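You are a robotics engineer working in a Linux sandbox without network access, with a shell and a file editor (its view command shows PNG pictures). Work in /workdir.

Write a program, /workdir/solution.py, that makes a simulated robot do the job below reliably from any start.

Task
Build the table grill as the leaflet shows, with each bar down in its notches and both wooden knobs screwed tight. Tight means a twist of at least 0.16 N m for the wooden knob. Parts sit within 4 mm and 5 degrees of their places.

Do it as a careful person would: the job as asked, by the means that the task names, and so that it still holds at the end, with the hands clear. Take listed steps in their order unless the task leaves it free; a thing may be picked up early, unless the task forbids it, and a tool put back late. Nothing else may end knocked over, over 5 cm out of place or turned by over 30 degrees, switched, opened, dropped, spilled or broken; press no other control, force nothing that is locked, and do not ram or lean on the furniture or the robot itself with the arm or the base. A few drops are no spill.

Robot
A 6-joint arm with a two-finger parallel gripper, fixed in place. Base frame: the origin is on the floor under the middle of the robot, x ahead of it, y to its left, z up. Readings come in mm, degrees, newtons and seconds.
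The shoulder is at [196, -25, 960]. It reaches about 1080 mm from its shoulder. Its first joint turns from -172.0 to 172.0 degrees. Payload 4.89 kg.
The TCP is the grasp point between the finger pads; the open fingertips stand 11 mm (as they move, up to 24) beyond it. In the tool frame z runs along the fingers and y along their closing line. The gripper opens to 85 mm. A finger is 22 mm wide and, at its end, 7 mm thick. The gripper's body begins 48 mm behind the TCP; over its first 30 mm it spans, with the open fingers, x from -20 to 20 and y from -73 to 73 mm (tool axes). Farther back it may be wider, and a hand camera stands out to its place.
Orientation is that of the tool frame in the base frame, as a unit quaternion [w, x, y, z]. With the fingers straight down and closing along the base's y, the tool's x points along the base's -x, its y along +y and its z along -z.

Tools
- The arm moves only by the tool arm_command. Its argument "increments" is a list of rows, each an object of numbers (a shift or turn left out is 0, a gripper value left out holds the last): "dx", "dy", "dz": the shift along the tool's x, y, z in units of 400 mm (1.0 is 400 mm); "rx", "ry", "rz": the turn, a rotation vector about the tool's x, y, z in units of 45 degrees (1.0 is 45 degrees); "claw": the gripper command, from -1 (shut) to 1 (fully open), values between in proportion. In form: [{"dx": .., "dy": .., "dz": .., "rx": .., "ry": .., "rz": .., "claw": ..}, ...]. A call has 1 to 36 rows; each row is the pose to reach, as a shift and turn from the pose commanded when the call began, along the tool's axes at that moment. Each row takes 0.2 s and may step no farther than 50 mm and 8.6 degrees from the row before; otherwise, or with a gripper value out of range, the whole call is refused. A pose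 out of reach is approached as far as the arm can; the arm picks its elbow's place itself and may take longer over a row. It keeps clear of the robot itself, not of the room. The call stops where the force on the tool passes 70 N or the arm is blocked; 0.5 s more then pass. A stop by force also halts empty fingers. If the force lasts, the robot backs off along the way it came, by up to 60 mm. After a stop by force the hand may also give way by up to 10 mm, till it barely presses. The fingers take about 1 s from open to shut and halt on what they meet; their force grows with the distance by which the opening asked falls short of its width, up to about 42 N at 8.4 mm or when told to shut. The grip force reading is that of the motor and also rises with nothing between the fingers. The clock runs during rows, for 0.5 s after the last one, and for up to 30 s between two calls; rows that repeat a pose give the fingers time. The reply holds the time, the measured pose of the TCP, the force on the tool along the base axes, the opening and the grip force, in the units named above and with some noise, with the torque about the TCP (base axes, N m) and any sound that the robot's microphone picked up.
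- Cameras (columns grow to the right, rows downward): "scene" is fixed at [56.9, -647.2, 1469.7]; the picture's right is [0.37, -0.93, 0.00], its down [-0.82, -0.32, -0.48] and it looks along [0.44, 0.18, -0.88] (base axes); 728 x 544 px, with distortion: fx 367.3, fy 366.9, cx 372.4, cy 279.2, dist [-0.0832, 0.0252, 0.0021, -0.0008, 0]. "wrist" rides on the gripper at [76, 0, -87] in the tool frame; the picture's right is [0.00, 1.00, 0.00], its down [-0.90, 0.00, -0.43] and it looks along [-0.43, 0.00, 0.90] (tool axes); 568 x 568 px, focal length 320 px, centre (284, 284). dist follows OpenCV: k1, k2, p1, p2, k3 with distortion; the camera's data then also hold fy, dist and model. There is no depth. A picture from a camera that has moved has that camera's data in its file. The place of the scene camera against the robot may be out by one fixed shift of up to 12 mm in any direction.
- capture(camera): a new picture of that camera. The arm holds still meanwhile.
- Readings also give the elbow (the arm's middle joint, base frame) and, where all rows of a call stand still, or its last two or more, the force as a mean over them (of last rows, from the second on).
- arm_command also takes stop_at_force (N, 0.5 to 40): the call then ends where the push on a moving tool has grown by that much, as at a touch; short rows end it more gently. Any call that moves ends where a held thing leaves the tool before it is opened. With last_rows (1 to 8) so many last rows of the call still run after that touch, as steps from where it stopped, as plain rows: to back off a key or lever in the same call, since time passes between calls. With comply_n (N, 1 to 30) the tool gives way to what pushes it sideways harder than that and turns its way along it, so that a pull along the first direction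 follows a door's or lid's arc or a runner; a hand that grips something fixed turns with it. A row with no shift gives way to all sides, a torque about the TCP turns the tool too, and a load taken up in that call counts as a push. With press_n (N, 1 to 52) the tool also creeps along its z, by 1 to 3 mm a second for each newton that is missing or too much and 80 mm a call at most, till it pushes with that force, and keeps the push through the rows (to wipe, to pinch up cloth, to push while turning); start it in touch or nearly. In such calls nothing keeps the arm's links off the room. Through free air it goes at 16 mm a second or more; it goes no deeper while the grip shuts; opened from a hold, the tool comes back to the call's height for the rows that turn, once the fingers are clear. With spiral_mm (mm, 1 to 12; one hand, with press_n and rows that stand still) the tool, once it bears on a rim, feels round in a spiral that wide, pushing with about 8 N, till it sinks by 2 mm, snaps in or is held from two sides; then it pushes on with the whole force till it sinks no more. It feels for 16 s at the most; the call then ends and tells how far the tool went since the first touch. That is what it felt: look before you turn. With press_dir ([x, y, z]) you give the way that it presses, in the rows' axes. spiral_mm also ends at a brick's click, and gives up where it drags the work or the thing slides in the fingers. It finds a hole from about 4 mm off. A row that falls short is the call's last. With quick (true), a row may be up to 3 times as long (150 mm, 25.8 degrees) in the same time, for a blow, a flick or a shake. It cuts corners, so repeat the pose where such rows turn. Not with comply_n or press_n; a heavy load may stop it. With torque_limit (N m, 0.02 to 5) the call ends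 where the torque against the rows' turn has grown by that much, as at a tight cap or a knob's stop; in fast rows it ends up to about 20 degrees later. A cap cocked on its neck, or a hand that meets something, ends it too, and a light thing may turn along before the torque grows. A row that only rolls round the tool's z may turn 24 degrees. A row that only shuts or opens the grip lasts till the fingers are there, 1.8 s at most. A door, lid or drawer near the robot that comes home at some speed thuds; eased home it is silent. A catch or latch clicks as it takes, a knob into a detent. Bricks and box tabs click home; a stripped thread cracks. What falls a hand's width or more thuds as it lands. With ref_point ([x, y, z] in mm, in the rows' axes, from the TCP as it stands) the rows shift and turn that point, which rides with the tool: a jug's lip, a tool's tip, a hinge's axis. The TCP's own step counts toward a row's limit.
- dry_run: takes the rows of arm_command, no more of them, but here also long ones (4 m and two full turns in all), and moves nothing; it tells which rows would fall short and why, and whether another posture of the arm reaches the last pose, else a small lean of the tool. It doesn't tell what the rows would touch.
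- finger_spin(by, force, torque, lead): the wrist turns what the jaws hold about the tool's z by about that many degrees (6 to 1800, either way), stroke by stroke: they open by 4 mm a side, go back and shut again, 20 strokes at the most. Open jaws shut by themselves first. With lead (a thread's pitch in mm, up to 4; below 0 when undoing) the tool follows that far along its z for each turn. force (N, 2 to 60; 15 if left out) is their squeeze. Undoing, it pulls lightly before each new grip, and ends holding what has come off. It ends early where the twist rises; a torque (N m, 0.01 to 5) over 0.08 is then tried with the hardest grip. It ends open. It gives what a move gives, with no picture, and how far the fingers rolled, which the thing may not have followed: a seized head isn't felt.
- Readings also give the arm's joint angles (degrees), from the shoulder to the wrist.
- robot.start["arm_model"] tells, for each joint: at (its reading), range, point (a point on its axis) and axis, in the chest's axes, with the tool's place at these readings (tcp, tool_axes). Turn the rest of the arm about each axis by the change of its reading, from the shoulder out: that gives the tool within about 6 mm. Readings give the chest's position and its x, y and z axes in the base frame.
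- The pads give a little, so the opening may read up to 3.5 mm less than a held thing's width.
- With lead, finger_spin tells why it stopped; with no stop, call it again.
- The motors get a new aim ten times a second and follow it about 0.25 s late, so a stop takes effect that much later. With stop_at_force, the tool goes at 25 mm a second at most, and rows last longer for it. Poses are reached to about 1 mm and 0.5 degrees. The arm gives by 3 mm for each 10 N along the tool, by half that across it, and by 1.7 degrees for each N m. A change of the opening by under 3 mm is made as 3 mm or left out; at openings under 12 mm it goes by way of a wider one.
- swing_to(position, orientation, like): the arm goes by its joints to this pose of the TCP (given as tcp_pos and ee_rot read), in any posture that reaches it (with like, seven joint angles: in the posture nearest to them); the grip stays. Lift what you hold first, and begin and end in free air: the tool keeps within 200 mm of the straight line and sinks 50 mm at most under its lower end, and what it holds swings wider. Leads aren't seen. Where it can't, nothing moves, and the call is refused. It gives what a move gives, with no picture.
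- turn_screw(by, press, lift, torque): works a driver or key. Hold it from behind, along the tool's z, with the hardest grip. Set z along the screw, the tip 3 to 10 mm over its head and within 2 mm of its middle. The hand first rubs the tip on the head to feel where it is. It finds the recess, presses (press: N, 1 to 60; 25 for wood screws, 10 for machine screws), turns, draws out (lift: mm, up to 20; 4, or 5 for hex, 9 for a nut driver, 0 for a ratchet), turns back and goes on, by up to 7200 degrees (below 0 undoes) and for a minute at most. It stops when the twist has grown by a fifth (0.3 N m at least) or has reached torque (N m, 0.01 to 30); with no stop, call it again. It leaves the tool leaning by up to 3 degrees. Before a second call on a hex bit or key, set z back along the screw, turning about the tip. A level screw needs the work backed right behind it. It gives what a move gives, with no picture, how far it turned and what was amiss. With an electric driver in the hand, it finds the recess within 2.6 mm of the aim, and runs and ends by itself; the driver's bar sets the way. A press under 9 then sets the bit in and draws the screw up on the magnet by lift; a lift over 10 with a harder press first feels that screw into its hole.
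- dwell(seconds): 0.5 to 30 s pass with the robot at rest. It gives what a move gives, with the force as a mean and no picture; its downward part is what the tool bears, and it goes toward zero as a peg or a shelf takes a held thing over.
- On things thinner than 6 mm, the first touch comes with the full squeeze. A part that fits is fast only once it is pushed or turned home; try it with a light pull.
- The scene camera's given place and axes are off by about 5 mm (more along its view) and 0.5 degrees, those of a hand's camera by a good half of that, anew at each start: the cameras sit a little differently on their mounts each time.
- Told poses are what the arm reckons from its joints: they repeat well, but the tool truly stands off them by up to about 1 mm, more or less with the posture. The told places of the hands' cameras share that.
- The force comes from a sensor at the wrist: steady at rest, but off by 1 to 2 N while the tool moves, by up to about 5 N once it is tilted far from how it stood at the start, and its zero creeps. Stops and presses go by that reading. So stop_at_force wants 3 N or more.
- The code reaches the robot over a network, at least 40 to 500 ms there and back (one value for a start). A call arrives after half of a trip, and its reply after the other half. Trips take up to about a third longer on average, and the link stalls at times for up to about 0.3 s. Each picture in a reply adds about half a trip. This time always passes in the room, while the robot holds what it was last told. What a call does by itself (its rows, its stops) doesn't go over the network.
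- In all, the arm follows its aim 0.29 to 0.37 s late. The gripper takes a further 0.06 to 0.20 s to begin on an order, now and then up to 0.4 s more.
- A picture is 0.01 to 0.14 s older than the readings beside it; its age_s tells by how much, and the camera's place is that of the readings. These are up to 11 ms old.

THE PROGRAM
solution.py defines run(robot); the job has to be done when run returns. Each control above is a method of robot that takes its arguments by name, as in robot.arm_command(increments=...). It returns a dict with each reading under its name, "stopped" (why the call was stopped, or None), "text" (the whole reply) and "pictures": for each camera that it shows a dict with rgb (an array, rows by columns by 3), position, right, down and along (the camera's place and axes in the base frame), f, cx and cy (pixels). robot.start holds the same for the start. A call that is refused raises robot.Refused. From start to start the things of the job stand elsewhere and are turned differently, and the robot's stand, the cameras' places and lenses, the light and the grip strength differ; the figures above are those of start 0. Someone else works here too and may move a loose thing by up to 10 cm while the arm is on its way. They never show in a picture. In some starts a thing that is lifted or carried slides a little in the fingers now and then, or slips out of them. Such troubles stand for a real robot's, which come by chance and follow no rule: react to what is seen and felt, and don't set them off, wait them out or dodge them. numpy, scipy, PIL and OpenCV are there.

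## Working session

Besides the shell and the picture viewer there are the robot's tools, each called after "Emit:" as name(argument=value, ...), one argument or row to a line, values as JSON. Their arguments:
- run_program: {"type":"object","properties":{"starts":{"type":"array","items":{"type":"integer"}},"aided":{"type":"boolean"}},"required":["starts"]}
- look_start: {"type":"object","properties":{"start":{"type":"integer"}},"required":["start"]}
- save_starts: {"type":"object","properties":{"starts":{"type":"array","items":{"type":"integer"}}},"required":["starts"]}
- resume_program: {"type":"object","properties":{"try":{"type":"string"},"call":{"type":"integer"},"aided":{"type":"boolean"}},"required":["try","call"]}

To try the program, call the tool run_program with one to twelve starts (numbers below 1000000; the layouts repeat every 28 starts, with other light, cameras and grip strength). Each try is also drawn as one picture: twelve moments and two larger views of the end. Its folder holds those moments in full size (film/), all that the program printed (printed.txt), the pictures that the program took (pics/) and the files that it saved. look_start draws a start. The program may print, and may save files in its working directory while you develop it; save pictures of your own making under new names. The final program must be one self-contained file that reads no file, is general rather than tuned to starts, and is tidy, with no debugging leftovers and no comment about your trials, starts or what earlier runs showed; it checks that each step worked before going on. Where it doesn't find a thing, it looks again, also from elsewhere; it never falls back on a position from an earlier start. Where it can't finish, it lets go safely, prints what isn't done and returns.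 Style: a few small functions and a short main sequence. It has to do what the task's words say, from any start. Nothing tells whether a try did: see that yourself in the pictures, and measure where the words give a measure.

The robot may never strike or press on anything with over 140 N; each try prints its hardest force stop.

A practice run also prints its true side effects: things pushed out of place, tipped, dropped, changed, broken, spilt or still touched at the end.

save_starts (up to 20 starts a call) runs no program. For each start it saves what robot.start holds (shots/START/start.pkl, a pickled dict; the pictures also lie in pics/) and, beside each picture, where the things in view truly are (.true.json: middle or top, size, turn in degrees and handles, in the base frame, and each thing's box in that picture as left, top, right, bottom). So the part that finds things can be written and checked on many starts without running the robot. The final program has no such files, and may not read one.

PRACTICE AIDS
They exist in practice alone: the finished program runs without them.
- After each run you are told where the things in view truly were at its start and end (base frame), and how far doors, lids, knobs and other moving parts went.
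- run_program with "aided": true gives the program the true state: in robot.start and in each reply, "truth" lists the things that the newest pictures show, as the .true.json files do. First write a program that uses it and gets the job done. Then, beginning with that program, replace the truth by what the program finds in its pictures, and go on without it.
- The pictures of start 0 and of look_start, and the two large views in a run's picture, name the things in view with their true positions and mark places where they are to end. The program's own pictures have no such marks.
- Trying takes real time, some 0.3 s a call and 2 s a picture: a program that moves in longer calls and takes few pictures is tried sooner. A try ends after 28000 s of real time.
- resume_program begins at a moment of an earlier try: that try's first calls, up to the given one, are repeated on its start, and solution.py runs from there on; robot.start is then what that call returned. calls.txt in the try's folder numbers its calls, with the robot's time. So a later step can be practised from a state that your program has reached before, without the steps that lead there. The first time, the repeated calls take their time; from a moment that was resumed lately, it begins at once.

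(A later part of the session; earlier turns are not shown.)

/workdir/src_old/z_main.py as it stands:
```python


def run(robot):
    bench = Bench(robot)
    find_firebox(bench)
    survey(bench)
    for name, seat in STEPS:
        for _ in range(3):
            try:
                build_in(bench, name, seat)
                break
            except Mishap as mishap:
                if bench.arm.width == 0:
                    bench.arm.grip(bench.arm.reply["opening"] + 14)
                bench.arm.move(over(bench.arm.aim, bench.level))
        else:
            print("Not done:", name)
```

```bash
cd /workdir && cat src/e_plan.py
```

```text
# ---------------------------------------------------------------- grasps

ROUND, FLAT, LONG = ("knob", "drip cup"), ("ash pan", "coal grate"), ("gutter", "comb", "bar")
LIFT = 38
SHALLOW = 100
SCOOP = 30
NOTCHES = (-95, -57, -19, 19, 57, 95)
LEANS = (0, 10, -10, 20, -20, -30, 30, -38, 38, -42, 42, -45, -48, -52, -56)
SLOPE = np.degrees(np.arctan2(74.4 - 69, 100))
STEPS = [
    *(("knob", frame((x, 0, 66))) for x in (-157.8, 157.8)),
    ("ash pan", frame((0, 0, 32))),
    ("coal grate", frame((0, 0, 53))),
    ("drip cup", frame((0, -97.2, 28))),
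    ("gutter", frame((0, -97, 68))),
    ("comb", frame((0, -50, 59))),
    ("comb", frame((0, 50, 64.4))),
    *(("bar", frame((x, 0, 92), roll=SLOPE)) for x in NOTCHES),
]


class Grasp:
    """A hand pose in a part's frame (or in base), given by the fingertips. The jaws open by play beyond width,
    and where there is little room on one side, the open hand may keep to the other side by shift."""

    def __init__(self, tip, width, play, yaw=0, tilt=0, cost=0, shift=0, base=frame()):
        self.pose = base @ tool(tip, yaw, tilt) @ frame((0, 0, -fingertip(width)))
        self.width, self.opening, self.cost, self.shift, self.spot = width, width + play, cost, shift, (*tip[:2], width)


def dip(tilt):
    """How far the corner of a leaning fingertip hangs below its middle."""
    return 11 * abs(np.sin(np.radians(tilt)))


def round_grasps(height, width, tilts):
    """Grasps across a cylinder. Those from its side reach as far round it as the table allows where it lies."""
    depths = [8 if abs(tilt) < 45 else (14 - dip(abs(tilt) - 90)) / abs(np.sin(np.radians(tilt))) for tilt in tilts]
    return [Grasp(apply(frame((0, 0, height), pitch=-tilt), (0, 0, -depth)), width, play, 0, tilt, 20 - play)
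            for tilt, depth in zip(tilts, depths) for play in (18, 10)]


def handle_grasps(height, thickness, length):
    return [Grasp((0, 0, height + dip(tilt)), width, 15, yaw, tilt, cost)
            for width, yaw, cost in ((thickness, 90, 0), (length, 0, 10)) for tilt in LEANS]


def lying_grasps(name, angles, offsets, height, play, tilts, shift=0):
    """Grasps across a long part that lies rolled by one of the angles."""
    grasps = []
    for angle, x in product(angles, offsets):
        rest = frame(yaw=-heading(name, frame())) @ laid(name, angle)
        points = apply(rest, SHAPES[name].points)
        ys = points[abs(points[:, 0] - x) < 11.5, 1]
        grasps += [Grasp((x, (ys.min() + ys.max()) / 2, height + dip(tilt)), np.ptp(ys), play, yaw, tilt, SHALLOW + abs(x) / 2, shift, inv(rest))
                   for yaw in (0, 180) for tilt in tilts]
    return grasps


GRASPS = {
    "firebox": [Grasp((0, 68.5, 68), 3, 11)],
    "knob": [*round_grasps(31, 32, (0, -60, -52, -70, 60, 52, 70, 90, -90, 110, -110, 125)),
             *round_grasps(6, 22, (90, -90, 115, -115))],
    "ash pan": handle_grasps(4, 12, 46),
    "coal grate": handle_grasps(6.5, 14.4, 39),
    "drip cup": [*(Grasp((0, 0, 12 + dip(tilt)), 36, 14, 0, tilt) for tilt in LEANS[:6]),
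                 *round_grasps(20, 36, (45, -45, 60, -60, 90, -90)), *round_grasps(8, 36, (130, -130))],
    "gutter": [*(Grasp((x, 0, z + dip(tilt)), 22, 7, 0, tilt, abs(x) / 2 + cost, 2.6) for x in (0, 25, -25, -50, -70)
                 for z, cost in ((3.5, 0), (12.5, SHALLOW)) for tilt in LEANS[:8]),
               *lying_grasps("gutter", (90, 180), (0, 45, -45), 11, 20, (0, 20), 9.5)],
    # A comb that lies flat is taken by its edges and laid over a rim, where the wide open jaws can scoop it up.
    "comb": [*(Grasp((x, 0, z + dip(tilt)), 4, 10, 0, tilt, abs(x) / 2 + cost) for z, cost in ((26, 0), (33, 40), (41, SHALLOW))
               for x in (0, 38, -38, 76, -76) for tilt in LEANS[:5]),
             *(Grasp((x, 0, 26), 4, 52, 0, tilt, abs(x) / 2 + 90) for x in (0, 38, -38) for tilt in (0, 20, -20)),
             *lying_grasps("comb", range(66, 115, 8), (0, 38, -38, 95, -95), 0.8, 10, (0,), 3.5)],
    # Between two bars there is room for the fingertips only. A bar that has rolled over is taken by a flank and the far rim.
    "bar": [*(Grasp((0, y, 8 + dip(tilt)), 24.4, 8, 90, tilt, abs(y) / 2) for y in (0, 40, -40, 79, -79) for tilt in LEANS[:6]),
            *(Grasp((0, y, 18.3 + abs(tilt) / 8), 24.4, 6, 90, tilt, SHALLOW + abs(y) / 2) for y in (0, 30, -30) for tilt in LEANS[:6]),
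            *lying_grasps("bar", (41, 180), (0, 50, -50), 1, 8, (0, 20)), *lying_grasps("bar", (131,), (0,), 8, 8, (0, 20))],
}


def turns(name):
    """The turns about its upright axis that leave a part looking the same."""
    return [frame(yaw=yaw) for yaw in range(0, 360, 15 if name in ROUND else 180)]


def clearance(T, width, obstacles, level):
    """The least gap between the hand or the wrist at T and the obstacle points or the table."""
    q = joints(T, 7)
    if q is None:
        return -99
    elbow, end, wrist, _ = links(q)
    bones = np.r_[np.linspace(elbow[:3, 3], end[:3, 3], 9)[4:], apply(wrist, [(0, 0, 25), (0, 0, -30)]),
                  apply(end, [(0, -10, 0), (0, 60, 0), (-25, SIDE, 0), (40, SIDE, 0)])]
    near = apply(inv(T), obstacles)
    near = near[norm(near - (0, 0, -60), axis=1) < 150]
    low = bones[bones[:, 2] < obstacles[:, 2].max() + 70]
    gaps = [hand(round(width)).distance(near), apply(T, hand(round(width)).points)[:, 2] - level,
            bones[:, 2] - level - 55, cdist(low, obstacles[::5]).ravel() - 55]
    return np.concatenate(gaps).min()


def over(T, level):
    """The pose at carrying height above T."""
    return drawn_in(raised(T, max(level + 195 - T[2, 3], 0)))


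def backed(T, distance):
    """The hand pose T, drawn upward in the plane of the pads."""
    up = np.array([0, 0, 1]) - T[2, 1] * T[:3, 1]
    return frame(distance * up / norm(up)) @ T


def aside(g, T, obstacles, level):
    """The pose of the open hand about the grasp at T."""
    options = [T @ frame((0, y, 0)) for y in (0, g.shift, -g.shift) if g.shift]
    return next((P for P in options if clearance(P, g.opening, obstacles, level) > 0.4), T)


def approach_cost(g, T, lift, obstacles, level):
    """How awkward it is to come down to the grasp at T from lift above it; infinite if that can't be done."""
    if T[2, 2] > -0.3 or joints(T) is None or joints(raised(T, lift)) is None or joints(over(T, level), 3) is None:
        return np.inf
    gap = np.inf
    for P in (aside(g, T, obstacles, level), backed(T, LIFT / 2), *line(raised(T, lift), over(T, level), 60), raised(T, lift)):
        if (gap := min(gap, clearance(P, g.opening, obstacles, level))) < 0.4:
            return np.inf
    lean, slant = np.degrees([np.arccos(-T[2, 2] * 0.99999), abs(np.arcsin(T[2, 1]))])
    return lean + 3 * slant + 3 * max(10 - gap, 0) + abs(joints(T)[5]) / 20


def ways(name, poses, obstacles, level, grasps=None, lift=LIFT):
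    """For each grasp that works on a part at one of the poses: the least cost of coming there, and that hand pose."""
    found = {}
    for g in GRASPS[name] if grasps is None else grasps:
        options = [pose @ turn @ g.pose for pose in poses for turn in turns(name)]
        costs = [approach_cost(g, T, lift, obstacles, level) for T in options]
        if min(costs) < np.inf:
            found[g] = min(costs), options[np.argmin(costs)]
    return found


def picks(name, pose, obstacles, level, grasps=None, skew=0):
    """The ways to take a part at that pose. The closing jaws may turn it by skew, right a bar, or raise a comb."""
    if name == "comb" and pose[2, 2] < 0.5:
        scooped = ways(name, [pose @ frame(roll=-SCOOP * np.sign(pose[2, 1]))], np.r_[obstacles, apply(pose, SHAPES[name].skin)], level, grasps)
        return {**scooped, **ways(name, [pose], obstacles, level, grasps)}
    poses = [pose @ frame(yaw=yaw) for yaw in {skew, -skew}]
    if name == "bar" and pose[2, 2] > 0.85:
        poses = [max((rolled(name, pose, angle) for angle in range(-30, 31)), key=lambda T: T[2, 2])]
    found = ways(name, poses, obstacles, level, grasps)
    if name == "comb" and not found:
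        return ways(name, [rolled(name, pose, angle) for angle in (4, -4, 8, -8)], obstacles, level, grasps)
    return found


def best_way(here, there):
    """The least awkward grasp that works at both ends, and the hand poses there, or None."""
    g = min((g for g in here if g in there), key=lambda g: g.cost + here[g][0] + there[g][0], default=None)
    return g and (g, here[g][1], there[g][1])


def lift_of(seat):
    """How far above its seat a part hangs clear of the firebox and of what is on it."""
    return max(118 - seat[2, 3], LIFT)


def ways_to_seat(name, box, seat, obstacles, level):
    """A knob is first stood on its stud, and a bar is let into its notches from where the fingers still have room.
    A comb or the gutter may go in a little aslant, and then rights itself."""
    pivot, seat = frame(0.6 * SHAPES[name].middle), raised(seat, {"knob": 8, "bar": 10}.get(name, 0))
    slants = (0, 3, -3, 6, -6) if name in ("comb", "gutter") else (0,)
    return ways(name, [box @ seat @ pivot @ frame(roll=slant) @ inv(pivot) for slant in slants], obstacles, level, lift=lift_of(seat))
```

```bash
cd /workdir && cat src/f_bench.py
```

```text
# ---------------------------------------------------------------- finding things

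TABLE = 750
COUNTS = {"ash pan": 1, "coal grate": 1, "gutter": 1, "bar": 6, "comb": 2, "knob": 2, "drip cup": 1}
HOLDERS = {"bar": "rack", "comb": "stand"}
RESTS = {"knob": [frame((22.5, 0, 16), pitch=-90), frame()], "comb": [frame((0, 0, 6))], "bar": [frame((0, 0, 30))]}
ROLLS = {"knob": (90, 0), "drip cup": (0, 90), "gutter": (0, 90), "bar": (41,), "comb": (0, 35, -35, 95, -95)}
PROOF = {"bar": 0.5, "comb": 0.42, "knob": 0.42, "rack": 0.38}


class Mishap(Exception):
    """A step went wrong and is worth another try."""


class Thing:
    """Something on the table. It has a seat while it is built into the firebox, and a grip while it is held."""

    def __init__(self, name, pose):
        self.name, self.shape, self.pose = name, SHAPES[name], pose
        self.seat = self.grasp = self.grip = self.source = None
        self.views, self.missed, self.checked = [], [], False


class Bench:
    """The robot and what it knows of the table."""

    def __init__(self, robot):
        self.robot, self.arm = robot, Arm(robot)
        self.camera = inv(self.arm.pose) @ camera_pose(robot.start["pictures"]["wrist"])
        self.mount, self.level = np.eye(4), TABLE
        self.box, self.things, self.held, self.ground = None, [], None, np.zeros((0, 2))

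    def add(self, name, pose):
        self.things.append(Thing(name, pose))
        return self.things[-1]

    def loose(self, name):
        return [thing for thing in self.things if thing.name == name and thing.seat is None]

    def seated(self, seat):
        return next((thing for thing in self.things if thing.seat is seat), None)

    def others(self, *things):
        """The shapes and poses of all but the given things."""
        for thing in self.things:
            if thing.seat is not None:
                thing.pose = self.box.pose @ thing.seat
            elif thing is self.held:
                thing.pose = self.arm.pose @ thing.grip
        return [(thing.shape, thing.pose) for thing in self.things if thing not in things]

    def hiding(self, thing):
        """The shapes and poses of the things that may hide parts of this one."""
        return [(shape, T) for shape, T in self.others(thing) if shape is not SHAPES["rack"] and norm((T - thing.pose)[:2, 3]) < 300]

    def obstacles(self, *things):
        return np.vstack([apply(T, shape.skin) for shape, T in self.others(self.held, *things)])

    def fit(self, thing, views, leeway, axes=None):
        hiding = self.hiding(thing)
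        return fit(thing.shape, thing.pose, views, leeway, axes, hiding)

    def holding(self):
        return self.arm.reply["opening"] > self.held.grasp.width / 2

    def rise(self):
        if not self.arm.move(over(self.arm.aim, self.level)):
            raise Mishap("the arm was stopped as it rose")

    def travel(self, goal, width=None):
        """Goes to a pose at carrying height, on the robot's side of the leaflet and above all parts."""
        start, goal = self.arm.aim, drawn_in(goal)
        carried = hand(85).points if self.held is None else np.r_[hand(85).points, apply(self.held.grip, self.held.shape.points)]
        limit = 780 if len(line(start, goal, 50, 10)) > 3 else np.inf
        for height in range(0, 200, 20):
            A, B = (drawn_in(raised(outward(T, min(limit - radius(T), 0)), height)) for T in (start, goal))
            way = swing(A, B)
            if min(apply(T, carried)[:, 2].min() for T in way) > self.level + 125:
                break
        if not self.arm.follow([*line(start, A), *way, *line(B, goal)], width):
            raise Mishap("the arm was stopped on its way")

    def look(self, goal=None):
        if goal is not None:
            self.travel(goal, None if self.held else 85)
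        picture = self.robot.capture(camera="wrist")["pictures"]["wrist"]
        return View(picture, self.camera, self.mount, self.arm.reply["opening"])

    def look_at(self, T, turn=0, distance=300):
        """A picture with T in its middle, taken from the robot's side or, with a turn, from round the corner."""
        spot = (*T[:2, 3], self.level + 25)
        tilt = np.clip((radius(T) - 880) / 6, 0, 25) * (turn == 0)
        return self.look(tool(spot, bearing(T) + turn, tilt) @ frame(-apply(self.camera, (0, 0, distance))))


def overlaps(shape, T, others):
    """Whether, seen from above, the shape at T shares much of its ground with one of the others, holders aside."""
    ground = apply(T, shape.points[::3]) * (1, 1, 0)
    return any(other.hides(apply(inv(pose), ground), apply(inv(pose), (*T[:2, 3], 1e5)), 4).mean() > 0.3 for other, pose in others
               if norm(pose[:2, 3] - T[:2, 3]) < 250 and other not in (SHAPES["rack"], SHAPES["stand"]))


def find(bench, name, views, centre, reach, known, count=1):
    """The poses of up to count things of this name that the views show apart from the known ones, surest first."""
    shape, found = SHAPES[name], []
    leeway = {"firebox": (20, 20, 0, 0, 0, 6), "knob": (10, 10, 0, 0, 0, 25), "drip cup": (10, 10, 0, 0, 0, 25), "comb": (20, 20, 0, 0, 0, 4)}
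    for rest in RESTS.get(name, [frame()]):
        rough = (s for s in sightings(name, raised(rest, bench.level), views, centre, reach) if not overlaps(shape, s[0], known))
        for (T, colour), turn in product(islice(rough, count + 6), (0, 180) if name == "firebox" else (0,)):
            T, edges = fit(shape, T @ frame(yaw=turn), views, leeway.get(name, (12, 12, 0, 0, 0, 4)))
            found += [(edges + colour / 2, T)] if edges > PROOF.get(name, 0.55) else []
    poses = []
    for _, T in sorted(found, key=lambda entry: -entry[0]):
        poses += [] if overlaps(shape, T, [*known, *((shape, P) for P in poses)]) else [T]
    return poses[:count]


def find_firebox(bench):
    """Finds the firebox, and from all round it the table's height and the camera's true seat."""
    shape, rest = SHAPES["firebox"], frame((0, 0, bench.level))
    for turn in (0, -30, 30):
        ahead = frame((*SHOULDER[:2], bench.level), turn)
        views = [bench.look(ahead @ tool((560, 0, 380), 0, 20))]
        T, colour = next(iter(sightings("firebox", rest, views, apply(ahead, (800, 0, 0)), 600)), (None, 0))
        if colour > 0.4:
            views += [bench.look(frame(T[:3, 3], bearing(T)) @ tool(*pose)) for pose in (
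                ((-20, -30, 270), 90, 0), ((-130, 0, 210), 0, 22), ((-20, 30, 270), -90, 0), ((-90, 110, 230), -120, -25))]
            T = sightings("firebox", rest, views, T[:3, 3], 300)[0][0]
            rough = [fit(shape, T @ frame(yaw=yaw), views, (25, 25, 0, 0, 0, 8))[0] for yaw in (0, 180)]
            edges, T, mount = max((calibrate(shape, T, views) for T in rough), key=lambda result: result[0])
            if edges > 0.55:
                bench.box, bench.mount, bench.level = bench.add("firebox", T), mount, T[2, 3]
                return
    raise Mishap("the firebox wasn't found")


def find_leaflet(bench, views):
    """Notes the leaflet if it stands behind the firebox, where it could be in the hand's way."""
    behind = frame(bench.box.pose[:3, 3], bearing(bench.box.pose))
    guesses = [behind @ frame((x, y, 0), yaw) for x, y, yaw in product((130, 190, 250), range(-180, 181, 60), (-15, 10))]
    T, edges = max((fit(SHAPES["leaflet"], T, views, (35, 35, 0, 0, 0, 14), T) for T in guesses), key=lambda result: result[1])
    if edges > 0.55:
        bench.add("leaflet", T)


def missing(bench):
    counts = {name: count - sum(thing.name == name for thing in bench.things) for name, count in COUNTS.items()}
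    return {name: count for name, count in counts.items() if count}


def sweep(bench, side):
    """Views from all over the table, with the hand turned to one side."""
    middle = frame((*SHOULDER[:2], bench.level), bearing(bench.box.pose))
    views = [bench.look(middle @ tool((480, 0, 330), 0, 15))]
    for step, out in ((-44, 780), (-34, 640), (-24, 800), (-12, 640), (0, 800), (12, 660), (22, 800), (33, 800)):
        spot = middle @ frame(yaw=step - 9 + 9 * side) @ frame((out, 0, 380), pitch=(640 - out) / 14)
        views.append(bench.look(spot @ tool((0, 0, 0), 90 * side)))
    return views


def find_holder(bench, name, views):
    """Notes the holder in which the loose parts of this name stand."""
    holder, poses = HOLDERS[name], [thing.pose for thing in bench.loose(name)]
    middle = frame((*np.mean(poses, 0)[:2, 3], bench.level), heading(name, poses[0]) - heading(name, frame()))
    thing = next(iter(bench.loose(holder)), None) or bench.add(holder, middle)
    steps = range(len(poses) - COUNTS[name], COUNTS[name] - len(poses) + 1)
    guesses = [middle @ frame((19 * k, 0, 0) if name == "bar" else (0, 19 * k, 0)) for k in steps]
    results = [fit(thing.shape, T, views, (8, 8, 0, 0, 0, 3), others=bench.hiding(thing)) for T in (thing.pose, *guesses)]
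    thing.pose = max(results, key=lambda result: result[1])[0]


def survey(bench, side):
    """Sweeps the camera over the table and notes the missing parts, their holders and the leaflet."""
    views = sweep(bench, side)
    if not bench.loose("leaflet"):
        find_leaflet(bench, views)
    for name, count in missing(bench).items():
        for T in find(bench, name, views, bench.box.pose[:3, 3], 800, bench.others(), count):
            bench.ground = np.r_[bench.ground, apply(T, bench.add(name, T).shape.points)[:, :2]]
        if name in HOLDERS and bench.loose(name):
            find_holder(bench, name, views)


def tumbled(bench, thing, views, reach):
    """The likeliest pose of a part that may have fallen and lie any way up, or None."""
    name, shape = thing.name, thing.shape
    known = [(other, T) for other, T in bench.others(thing) if norm((T - thing.pose)[:2, 3]) < reach + 120]
    views = [view.without(known) for view in views]

    def likeliest(guesses, leeway, count, sunk):
        results = []
        for T in guesses:
            hiding = [(other, P) for other, P in known if norm((P - T)[:2, 3]) < 200]
            T, edges = fit(shape, T, views, leeway, frame(apply(T, shape.middle), heading(name, T)), hiding)
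            length = sum(pairs.shape[1] for _, pairs in outlines_of(shape, T, views, hiding))
            results.append(((edges - 0.3) * length ** 0.75 if apply(T, shape.points)[:, 2].min() > bench.level - sunk else -99, T))
        return sorted(results, key=lambda result: -result[0])[:count]

    rests = [raised(laid(name, angle), bench.level + height) for angle in ROLLS.get(name, (0,)) for height in (0, 35, 90)]
    seeds = [T for rest in rests for T, _ in sightings(name, rest, views, thing.pose[:3, 3], reach)[:2]]
    poses = [T for _, T in likeliest([thing.pose, *seeds], (18, 10, 20, 0, 20, 5), 3, 20)]
    if name in ROUND:
        sides = [(0, 0), (180, 0), *((90, yaw) for yaw in range(0, 360, 30))]
        poses = [rolled(name, frame(apply(T, shape.middle) - shape.middle), *side) for T in poses for side in sides]
    else:
        poses = [rolled(name, T, angle) for T in poses for angle in (range(0, 360, 20) if name in LONG else (0, 10, -10))]
    poses = [T for _, T in likeliest(poses, (8, 8, 8, 8, 8, 15) if name in ROUND else (8, 6, 8, 10, 4, 2), 4, 5)]
    evidence, T = likeliest(poses, (3, 3, 3, 5, 2, 1), 1, 4)[0]
    return T if evidence > 16 else None


def confirm(bench, thing, views, leeway=10):
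    """Whether the views show the thing about where it was. Its pose is then put right."""
    T, edges = bench.fit(thing, views, (leeway, leeway, 0, 0, 0, 12 if thing.name in ROUND else 0.4 * leeway))
    if seen := edges > PROOF.get(thing.name, 0.55):
        thing.pose = T
    return seen


def confirm_around(bench, thing):
    """Puts right the poses of the parts like this one that lie near it, and of their holder."""
    for other in [*bench.loose(thing.name), *bench.loose(HOLDERS.get(thing.name))]:
        if other is not thing and norm((other.pose - thing.pose)[:2, 3]) < 130:
            seen = confirm(bench, other, thing.views, 12 if other.name != "stand" else 18)
            if not seen and other.name != thing.name and len(thing.views) > 1:
                find_holder(bench, thing.name, thing.views)


def sight(bench, thing):
    """Looks at a loose part from nearby, and from all round if it isn't as it was. Tells whether it was seen."""
    for _ in range(3):
        thing.views, before = [bench.look_at(thing.pose)], thing.pose
        if thing.source is None and confirm(bench, thing, thing.views):
            confirm_around(bench, thing)
            return True
        thing.source = before
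        thing.views += [bench.look_at(before, turn) for turn in (-80, 80)]
        confirm_around(bench, thing)
        if (T := tumbled(bench, thing, thing.views, 330)) is None:
            return False
        thing.pose = T
        if norm((T - before)[:2, 3]) < 70:
            thing.source = None
            return True
    return False


def seek(bench, thing):
    """Searches the whole table for a part that has gone astray. Tells whether it was seen."""
    for side in (1, -1):
        if (T := tumbled(bench, thing, sweep(bench, side), 700)) is not None:
            thing.pose = T
            if sight(bench, thing):
                return True
    return False


def in_order(bench, name):
    """The loose parts of this name: first any that has been disturbed, then the least hemmed in and nearest."""
    def rank(thing):
        gaps = [norm((other.pose - thing.pose)[:2, 3]) for other in (bench.box, *bench.loose(name))]
        return thing.source is None, thing.pose[2, 2] > 0.99, sum(gap < 43 for gap in gaps), gaps[0]
    return sorted(bench.loose(name), key=rank)


def sighted(bench, name):
    """Yields the loose parts of this name as they are seen."""
    for side in (1, -1):
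        if name in missing(bench):
            survey(bench, side)
    yield from (thing for thing in in_order(bench, name) if sight(bench, thing) or seek(bench, thing))


def see_firebox(bench, views):
    """Updates the firebox's pose from the views. If it has been moved, it is sought anew."""
    box = bench.box
    T, edges = bench.fit(box, views, (4, 4, 0.3, 0, 0, 1.5))
    if edges < 0.45:
        bench.rise()
        views = [bench.look_at(box.pose, turn, 380) for turn in (-80, 0, 80)]
        box.pose = next(iter(find(bench, "firebox", views, box.pose[:3, 3], 400, [])), box.pose)
        raise Mishap("the firebox isn't where it was")
    box.pose = T
```

```bash
cd /workdir && cat src/g_hands.py src/z_main.py
```

```text
# ---------------------------------------------------------------- handling

TWIST = 0.25


def hover(bench, g, T):
    """Brings the open hand to just above T, and returns the view from there."""
    bench.travel(over(backed(T, LIFT), bench.level), g.opening)
    bench.arm.move(backed(T, LIFT))
    return bench.look()


def seize(bench, thing, g, T):
    """Comes down to the hand pose T by feel and shuts the jaws."""
    arm, P = bench.arm, aside(g, T, bench.obstacles(thing), bench.level)
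    if not arm.feel(backed(T, LIFT - 5), backed(T, 16), backed(P, 12), backed(P, 5), P) and arm.pose[2, 3] > T[2, 3] + 2.5:
        raise Mishap(f"the hand met something above the {thing.name}")
    if abs(arm.grip(0) + 1 - g.width) > 3.5:
        raise Mishap(f"the jaws missed the {thing.name}")


def grab(bench, thing, g, T):
    """Shuts the jaws on a loose part, with the hand pose T put right by a last look."""
    views, leeway = [hover(bench, g, T)], (4, 4, 0.5, 0, 0, 8 if thing.name == "knob" else 2)
    thing.source, thing.missed = thing.pose, [*thing.missed, g.spot]
    if bench.fit(thing, views, leeway)[1] < 0.35:
        raise Mishap(f"the {thing.name} has moved")
    pose = bench.fit(thing, views + thing.views, leeway)[0]
    seize(bench, thing, g, pose @ inv(thing.pose) @ T)
    bench.held, thing.grasp, thing.grip, thing.source = thing, g, inv(g.pose), pose
    thing.missed = []


def way_out(bench, thing):
    """The shifts, up and then level, that free a part from under other things."""
    points = bench.obstacles(thing)
    gaps = thing.shape.distance(apply(inv(thing.source), points))
    points = points[(gaps > 2) & (gaps < 120)]
    for length, height, yaw in product((0, 12, 25, 40, 60), (2, 19), range(0, 360, 30)):
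        shifts = [frame((0, 0, height)), frame(yaw=yaw) @ frame((length, 0, height), -yaw)]
        way = [shift @ thing.source for shift in line(*shifts, 4)]
        covered = thing.shape.hides(apply(inv(way[-1]), points), apply(inv(way[-1]), (*way[-1][:2, 3], -1e5)), 0.5).any()
        if not covered and all((thing.shape.distance(apply(inv(T), points)) > 0).all() for T in way):
            return shifts if length else []
    return []


def take(bench, thing, g, T):
    arm = bench.arm
    grab(bench, thing, g, T)
    if shifts := way_out(bench, thing):
        arm.feel(*(shift @ arm.aim for shift in shifts), force=10)
    if not arm.follow([*line(arm.aim, raised(arm.aim, LIFT), 10), *line(raised(arm.aim, LIFT), over(arm.aim, bench.level))]):
        raise Mishap(f"the {thing.name} didn't come up")


def take_hold(bench, thing, g, T):
    """Shuts the jaws on the firebox or on a part of it, with the hand pose T put right by a last look."""
    before = bench.box.pose
    see_firebox(bench, [hover(bench, g, T)])
    seize(bench, thing, g, bench.box.pose @ inv(before) @ T)


def see_grip(bench, view):
    """Notes if the held part has slid in the jaws. It slides downward, as down has been for it since it was lifted."""
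    thing, held = bench.held, view.tcp @ bench.held.grip
    lean = np.degrees(np.arctan2(-view.tcp[2, 0], -view.tcp[2, 2]))
    axes = view.tcp @ frame((0, 0, fingertip(thing.grasp.width) - 8), pitch=lean)
    sideways = 1 + 7 * norm(np.cross(held[2, :3], thing.source[2, :3]))
    _, kept = fit(thing.shape, held, [view], [0.5] * 6, axes)
    T, slid = fit(thing.shape, raised(held, -3), [view], (sideways, 0.5, 7, 0.5, 6, 0.5), axes)
    if slid > kept + 0.06:
        thing.grip = inv(view.tcp) @ T


def let_go(bench, width):
    arm, thing = bench.arm, bench.held
    arm.follow([aside(thing.grasp, arm.aim, bench.obstacles(), bench.level) if thing else arm.aim], width)
    bench.held = None
    arm.follow(line(arm.aim, backed(arm.aim, LIFT), 10))


def lower(bench, seat):
    """Lowers the held part by feel. Tells whether it has come to its seat, as the hand's height or else a picture shows."""
    arm, thing = bench.arm, bench.held
    T = bench.box.pose @ seat @ inv(thing.grip)
    if thing.name == "bar":
        arm.feel(raised(T, LIFT - 4), raised(T, 6), T, force=4)
        return arm.pose[2, 3] < T[2, 3] + 5
    arm.feel(raised(T, lift_of(seat) - 4), raised(T, 14), raised(T, -9), force=4)
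    if arm.pose[2, 3] > T[2, 3] + 3 and bench.holding():
        arm.follow([arm.aim] * 2, press_n=7, spiral_mm=4, press_dir=(-arm.aim[2, :3]).tolist())
        arm.note(arm.reply, 1)
    if not 3 < arm.pose[2, 3] - T[2, 3] < 12:
        return arm.pose[2, 3] < T[2, 3] + 3
    view, hiding = bench.look(), bench.hiding(thing)
    there, kept = (fit(thing.shape, P, [view], [1] * 6, others=hiding)[1] for P in (bench.box.pose @ seat, view.tcp @ thing.grip))
    return there > kept + 0.02


def put(bench, seat):
    """Brings the held part into its seat by sight and feel, and lets go once it is all the way down."""
    arm, thing = bench.arm, bench.held
    bench.travel(over(bench.box.pose @ seat @ inv(thing.grip), bench.level))
    for _ in range(3):
        if not arm.move(raised(bench.box.pose @ seat @ inv(thing.grip), lift_of(seat))) or not bench.holding():
            break
        view = bench.look()
        see_grip(bench, view)
        see_firebox(bench, [view])
        if lower(bench, seat) and bench.holding():
            return let_go(bench, thing.grasp.opening)
        arm.move(raised(arm.aim, 12))
    if not bench.holding():
        thing.source = bench.box.pose @ seat
    raise Mishap(f"the {thing.name} didn't go into its seat")


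def set_down(bench, place):
    """Lowers the held part at that place till it stands on something, and lets go."""
    arm, thing = bench.arm, bench.held
    T = place @ inv(thing.grip)
    bench.travel(over(T, bench.level))
    arm.move(raised(T, LIFT))
    arm.feel(raised(T, 10), raised(T, -6))
    let_go(bench, thing.grasp.opening)
    thing.pose = thing.source = place


def free_hand(bench):
    """Empties and lifts the hand. A part that it still holds goes back to where it was taken from."""
    thing = bench.held
    if thing and not bench.holding():
        thing.pose = bench.arm.pose @ thing.grip
        thing.pose[2, 3], bench.held = thing.source[2, 3], None
        if norm((thing.pose - thing.source)[:2, 3]) < 30:
            thing.pose = thing.source
    elif thing:
        bench.rise()
        set_down(bench, thing.source)
    elif bench.arm.width == 0:
        let_go(bench, bench.arm.reply["opening"] + 7)
    bench.rise()


def free_places(bench, thing, angle):
    """Poses on the known part of the table, well in reach, where the thing, rolled by the angle, would lie clear of all else."""
    rim, taken = ConvexHull(bench.ground).equations, bench.obstacles(thing)[::3, :2]
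    rest, found = raised(laid(thing.name, angle), bench.level), []
    for step, out, yaw in product(range(-45, 46, 3), range(560, 861, 30), range(0, 360, 45)):
        T = frame((*SHOULDER[:2], 0), bearing(bench.box.pose) + step) @ frame((out, 0, 0), yaw) @ rest
        points = apply(T, thing.shape.points[::15])[:, :2]
        beyond = (points @ rim[:, :2].T + rim[:, 2]).max()
        if beyond < 0.3 * np.ptp(points, axis=0).min() and (room := cdist(points, taken).min()) > 15:
            found.append((norm(T[:2, 3] - thing.pose[:2, 3]) / 10 - min(room, 70) + 2 * max(beyond, 0), T))
    return [T for _, T in sorted(found, key=lambda place: place[0])[:40]]


def free_notches(bench, bar):
    """Poses in the rack's free notches, nearest first: in the row or drawn out of it."""
    rack = bench.loose("rack")[0]
    taken = bench.obstacles(bar, rack)
    notches = sorted(product(NOTCHES, (0, 28, -28)), key=lambda at: norm(apply(rack.pose, (*at, 30)) - bar.pose[:3, 3]) + abs(at[1]))
    return [T for x, y in notches if bar.shape.distance(apply(inv(T := rack.pose @ frame((x, y, 30))), taken)).min() > 5]


def places(bench, thing):
    """Poses, best first, at which a part may be laid down for a new grasp."""
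    name = thing.name
    if name == "comb":
        flat = frame((0, 0, 55), roll=-90)
        return [rack.pose @ frame(yaw=yaw) @ frame((0, 64 + 12 * (yaw % 180 > 0), 0)) @ flat
                for rack in bench.loose("rack") for yaw in range(0, 360, 90) if len(bench.loose("bar")) == COUNTS["bar"]]
    on_table = [T for angle in ROLLS.get(name, (0,)) for T in free_places(bench, thing, angle)]
    if name == "bar":
        notches = free_notches(bench, thing)
        return [*notches, *on_table, *(raised(rolled(name, T, 180), 10) for T in notches)]
    return on_table


def detour(bench, thing, goals):
    """A way to lay the part where one of the grasps for its seat can take it or, if it lies upside down, to turn it part way.
    If need be, a long part is let go of before it is rolled all the way, and any other is taken askew."""
    name, obstacles, level = thing.name, bench.obstacles(thing), bench.level
    long, options = name in LONG, places(bench, thing) if goals else []
    for give in (0, 10, 20, 30, 38):
        starts = fresh_picks(bench, thing, obstacles, 0 if long else give)
        for place in options:
            poses = [raised(rolled(name, place, angle), give / 5) for angle in {give, -give}] if long else [place]
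            way = best_way(starts, ways(name, poses, obstacles, level, starts))
            if way and (thing.pose[2, 2] < -0.8 or picks(name, place, obstacles, level, goals)):
                return way


def fresh_picks(bench, thing, obstacles, skew=0):
    """The ways to take the thing, with those made dearer that have failed on it."""
    found = picks(thing.name, thing.pose, obstacles, bench.level, skew=skew)
    return {g: (cost + 70 * thing.missed.count(g.spot), T) for g, (cost, T) in found.items()}


def hop(bench, bar, starts, goals):
    """Nips a bar and moves it to the next notch or out of its row, where the fingers can reach well down. Tells whether it did."""
    arm, obstacles, level = bench.arm, bench.obstacles(bar), bench.level
    for place in free_notches(bench, bar):
        shift = frame(place[:3, 3] - bar.pose[:3, 3])
        nips = {g: way for g, way in starts.items() if approach_cost(g, shift @ way[1], LIFT, obstacles, level) < np.inf}
        if norm(shift[:2, 3]) < 55 and abs(shift[2, 3]) < 3 and bar.pose[2, 2] > 0.99 and nips and picks("bar", place, obstacles, level, goals):
            grab(bench, bar, *best_way(nips, nips)[:2])
            shift = frame((*(place - bar.source)[:2, 3], 0))
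            height = 19 if abs(shift[:3, 3] @ place[:3, 0]) > 5 else 9
            up = raised(arm.aim, height)
            kept = arm.follow([*line(arm.aim, up, 10), up, *line(up, shift @ up, 10), shift @ up, *line(shift @ up, raised(shift @ up, 2 - height), 10)])
            let_go(bench, bar.grasp.opening)
            bar.pose, bar.source = place, None if kept else place
            return True
    return False


def haul(bench, thing):
    """Slides a flat part that is out of reach nearer, with the shut fingers pressing on it. Tells whether it did."""
    arm, obstacles, ahead = bench.arm, bench.obstacles(thing), frame(thing.pose[:3, 3], bearing(thing.pose))
    spots = apply(thing.pose, (thing.shape.points.max(0) - 14) * block((-1, -0.5, 0, 0.5, 1), (-1, 0, 1), (0,)) + (0, 0, 4 + dip(42)))
    presses = [Grasp(spot, 0, 0, bearing(ahead), 42) for spot in spots if radius(frame(spot)) < radius(ahead) - 30]
    presses = [g for g in presses if approach_cost(g, g.pose, LIFT, obstacles, bench.level) < np.inf]
    for length, turn in product((radius(ahead) - 970, 70, 40), (0, 20, -20, 40, -40, 60, -60)):
        shift = frame(-length * (ahead @ frame(yaw=turn))[:3, 0])
        way = [apply(T, thing.shape.points[::3])[:, :2] for T in line(thing.pose, shift @ thing.pose, 10)]
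        if presses and cdist(np.vstack(way), obstacles[::2, :2]).min() > 5:
            g = min(presses, key=lambda g: norm(np.cross(g.pose[:3, 3] - ahead[:3, 3], shift[:3, 3])))
            hover(bench, g, g.pose)
            arm.feel(raised(g.pose, 12), raised(g.pose, -8))
            arm.follow(line(arm.aim, shift @ arm.aim, 4), press_n=12, press_dir=(-arm.aim[2, :3]).tolist())
            arm.note(arm.reply, 1)
            arm.move(raised(arm.aim, 25))
            thing.pose = thing.source = shift @ thing.pose
            return True
    return False


def bring(bench, name, seat):
    """Takes the next part of this name to its seat, or, if no one firm grasp does for that, part of the way."""
    for thing in sighted(bench, name):
        obstacles = bench.obstacles(thing)
        starts, goals = fresh_picks(bench, thing, obstacles), ways_to_seat(name, bench.box.pose, seat, obstacles, bench.level)
        direct, way = best_way(starts, goals), None
        if not direct or (name == "bar" and direct[0].cost >= SHALLOW):
            firm = [g for g in goals if g.cost < SHALLOW or name != "bar"]
            if name == "bar" and hop(bench, thing, starts, firm):
                return
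            way = detour(bench, thing, firm)
        if way or direct:
            g, start, goal = way or direct
            take(bench, thing, g, start)
            if way:
                return set_down(bench, goal @ inv(g.pose))
            put(bench, inv(bench.box.pose) @ goal @ inv(g.pose))
            thing.seat, thing.views = seat, [bench.look()]
            return
        if name in FLAT and haul(bench, thing):
            return
    raise Mishap(f"no {name} could be found and grasped")


def tighten(bench, knob):
    """Screws down a knob that stands on its stud, and proves the twist."""
    arm = bench.arm
    holds = ways("knob", [bench.box.pose @ raised(knob.seat, 8)], bench.obstacles(knob), bench.level, GRASPS["knob"][:2])
    if not holds:
        raise Mishap("the knob is out of reach")
    g, T, _ = best_way(holds, holds)
    take_hold(bench, knob, g, T)
    for _ in range(5):
        arm.note(bench.robot.finger_spin(by=1080, force=20, lead=1.25, torque=TWIST), 1)
        if "torque asked for" in arm.reply["text"]:
            break
    arm.grip(0)
    free = arm.follow([arm.aim @ frame(yaw=k) for k in range(2, 40, 2)], torque_limit=TWIST)
    let_go(bench, g.opening)
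    if free:
        knob.seat = None
        raise Mishap("the knob turns without getting tight")
    knob.views = [bench.look()]


def in_reach(box):
    """Whether the hand can work upright at both studs, and nearly so at the combs and the gutter."""
    spots = [((-158, 0, 150), 0), ((158, 0, 150), 0), ((0, -97, 150), 5), ((0, 50, 170), 5)]
    return all(joints(tool(apply(box, spot), bearing(box), lean)) is not None for spot, lean in spots)


def nearer_place(bench):
    """The closest pose for the firebox that has all seats in reach and leaves room round the loose things, or None."""
    box, best, result = bench.box, np.inf, None
    others = np.vstack([apply(thing.pose, thing.shape.points[::2])[:, :2] for thing in bench.things
                        if thing is not box and thing.seat is None and thing.name != "stand"])
    for yaw, way in product(range(-24, 25, 4), range(-45, 46, 15)):
        shifts = (frame(apply(frame(yaw=bearing(box.pose) + way), (-length, 0, 0))) for length in range(0, 200, 3))
        T = next((T for shift in shifts if in_reach(outward(T := shift @ box.pose @ frame(yaw=yaw), 6))), None)
        if T is not None:
            gaps = [cdist(apply(P, box.shape.points[::4])[:, :2], others).min() for P in line(box.pose, T, 20)]
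            cost = norm(T[:3, 3] - box.pose[:3, 3]) + abs(yaw) / 2 - min(gaps[-1], 35)
            if min(gaps) > 8 and cost < best:
                best, result = cost, T
    return result


def draw_firebox(bench):
    """If seats are out of reach, slides the firebox nearer by its wall, where the table is free for that."""
    box, arm, g = bench.box, bench.arm, GRASPS["firebox"][0]
    if in_reach(outward(box.pose, 1)) or (goal := nearer_place(bench)) is None:
        return
    options = [box.pose @ frame(yaw=yaw) @ g.pose @ frame(yaw=flip) for yaw in (0, 180) for flip in (0, 180)]
    T = min(options, key=lambda T: radius(T) + approach_cost(g, T, LIFT, bench.obstacles(), bench.level))
    take_hold(bench, box, g, T)
    grip = inv(arm.aim) @ box.pose
    arm.follow(line(arm.aim, goal @ inv(grip), 4, 1.5), stop_at_force=25)
    box.pose = frame((*(arm.aim @ grip)[:2, 3], bench.level), unscrew(arm.aim @ grip)[5])
    let_go(bench, g.opening)
    bench.rise()
    box.pose, _ = bench.fit(box, [bench.look_at(box.pose)], (15, 15, 0, 0, 0, 8))


def inspect(bench, thing):
    """Checks that the part and those like it are in their seats, from more sides if in doubt. One that isn't is loose again."""
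    bench.rise()
    views = [*thing.views, bench.look_at(bench.box.pose)]
    see_firebox(bench, views)
    for part in [part for part in bench.things if part.name == thing.name and part.seat is not None]:
        for doubt in (0.035, 0.05):
            (_, there), (T, best) = (bench.fit(part, views, [leeway] * 6) for leeway in (0.7, 5))
            part.checked = there > 0.35 and (best < there + doubt or np.abs(unscrew(inv(part.pose) @ T)).max() < 2.5)
            if part.checked or len(views) > 2:
                break
            views += [bench.look_at(bench.box.pose, turn) for turn in (-80, 80)]
        if not part.checked and part.name != "knob":
            part.seat, part.source, part.pose = None, T, T if best > 0.5 else part.pose
    if not thing.checked:
        raise Mishap(f"the {thing.name} isn't in its seat")


def build_in(bench, name, seat):
    free_hand(bench)
    if name == "knob":
        draw_firebox(bench)
    if not bench.seated(seat):
        bring(bench, name, seat)
    if thing := bench.seated(seat):
        if name == "knob":
            bench.rise()
            tighten(bench, thing)
        inspect(bench, thing)


# ---------------------------------------------------------------- the job

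def get_bearings(bench):
    find_firebox(bench)
    for side in (1, -1):
        if missing(bench):
            survey(bench, side)


def attempt(action, bench, *details):
    try:
        action(bench, *details)
        return True
    except (Mishap, bench.robot.Refused) as trouble:
        print("Setback:", trouble)
        return False


def undone(bench):
    return [i for i, (_, seat) in enumerate(STEPS) if not (bench.seated(seat) and bench.seated(seat).checked)]


def run(robot):
    bench, tries = Bench(robot), [0] * len(STEPS)
    if attempt(get_bearings, bench) or attempt(get_bearings, bench):
        while (steps := undone(bench)) and tries[steps[0]] < 14:
            tries[steps[0]] += 1 if attempt(build_in, bench, *STEPS[steps[0]]) else 2
    attempt(free_hand, bench) or attempt(free_hand, bench)
    left = [STEPS[i][0] for i in undone(bench)]
    print("Not built in: " + ", ".join(left) if left else "The grill is built.")
```

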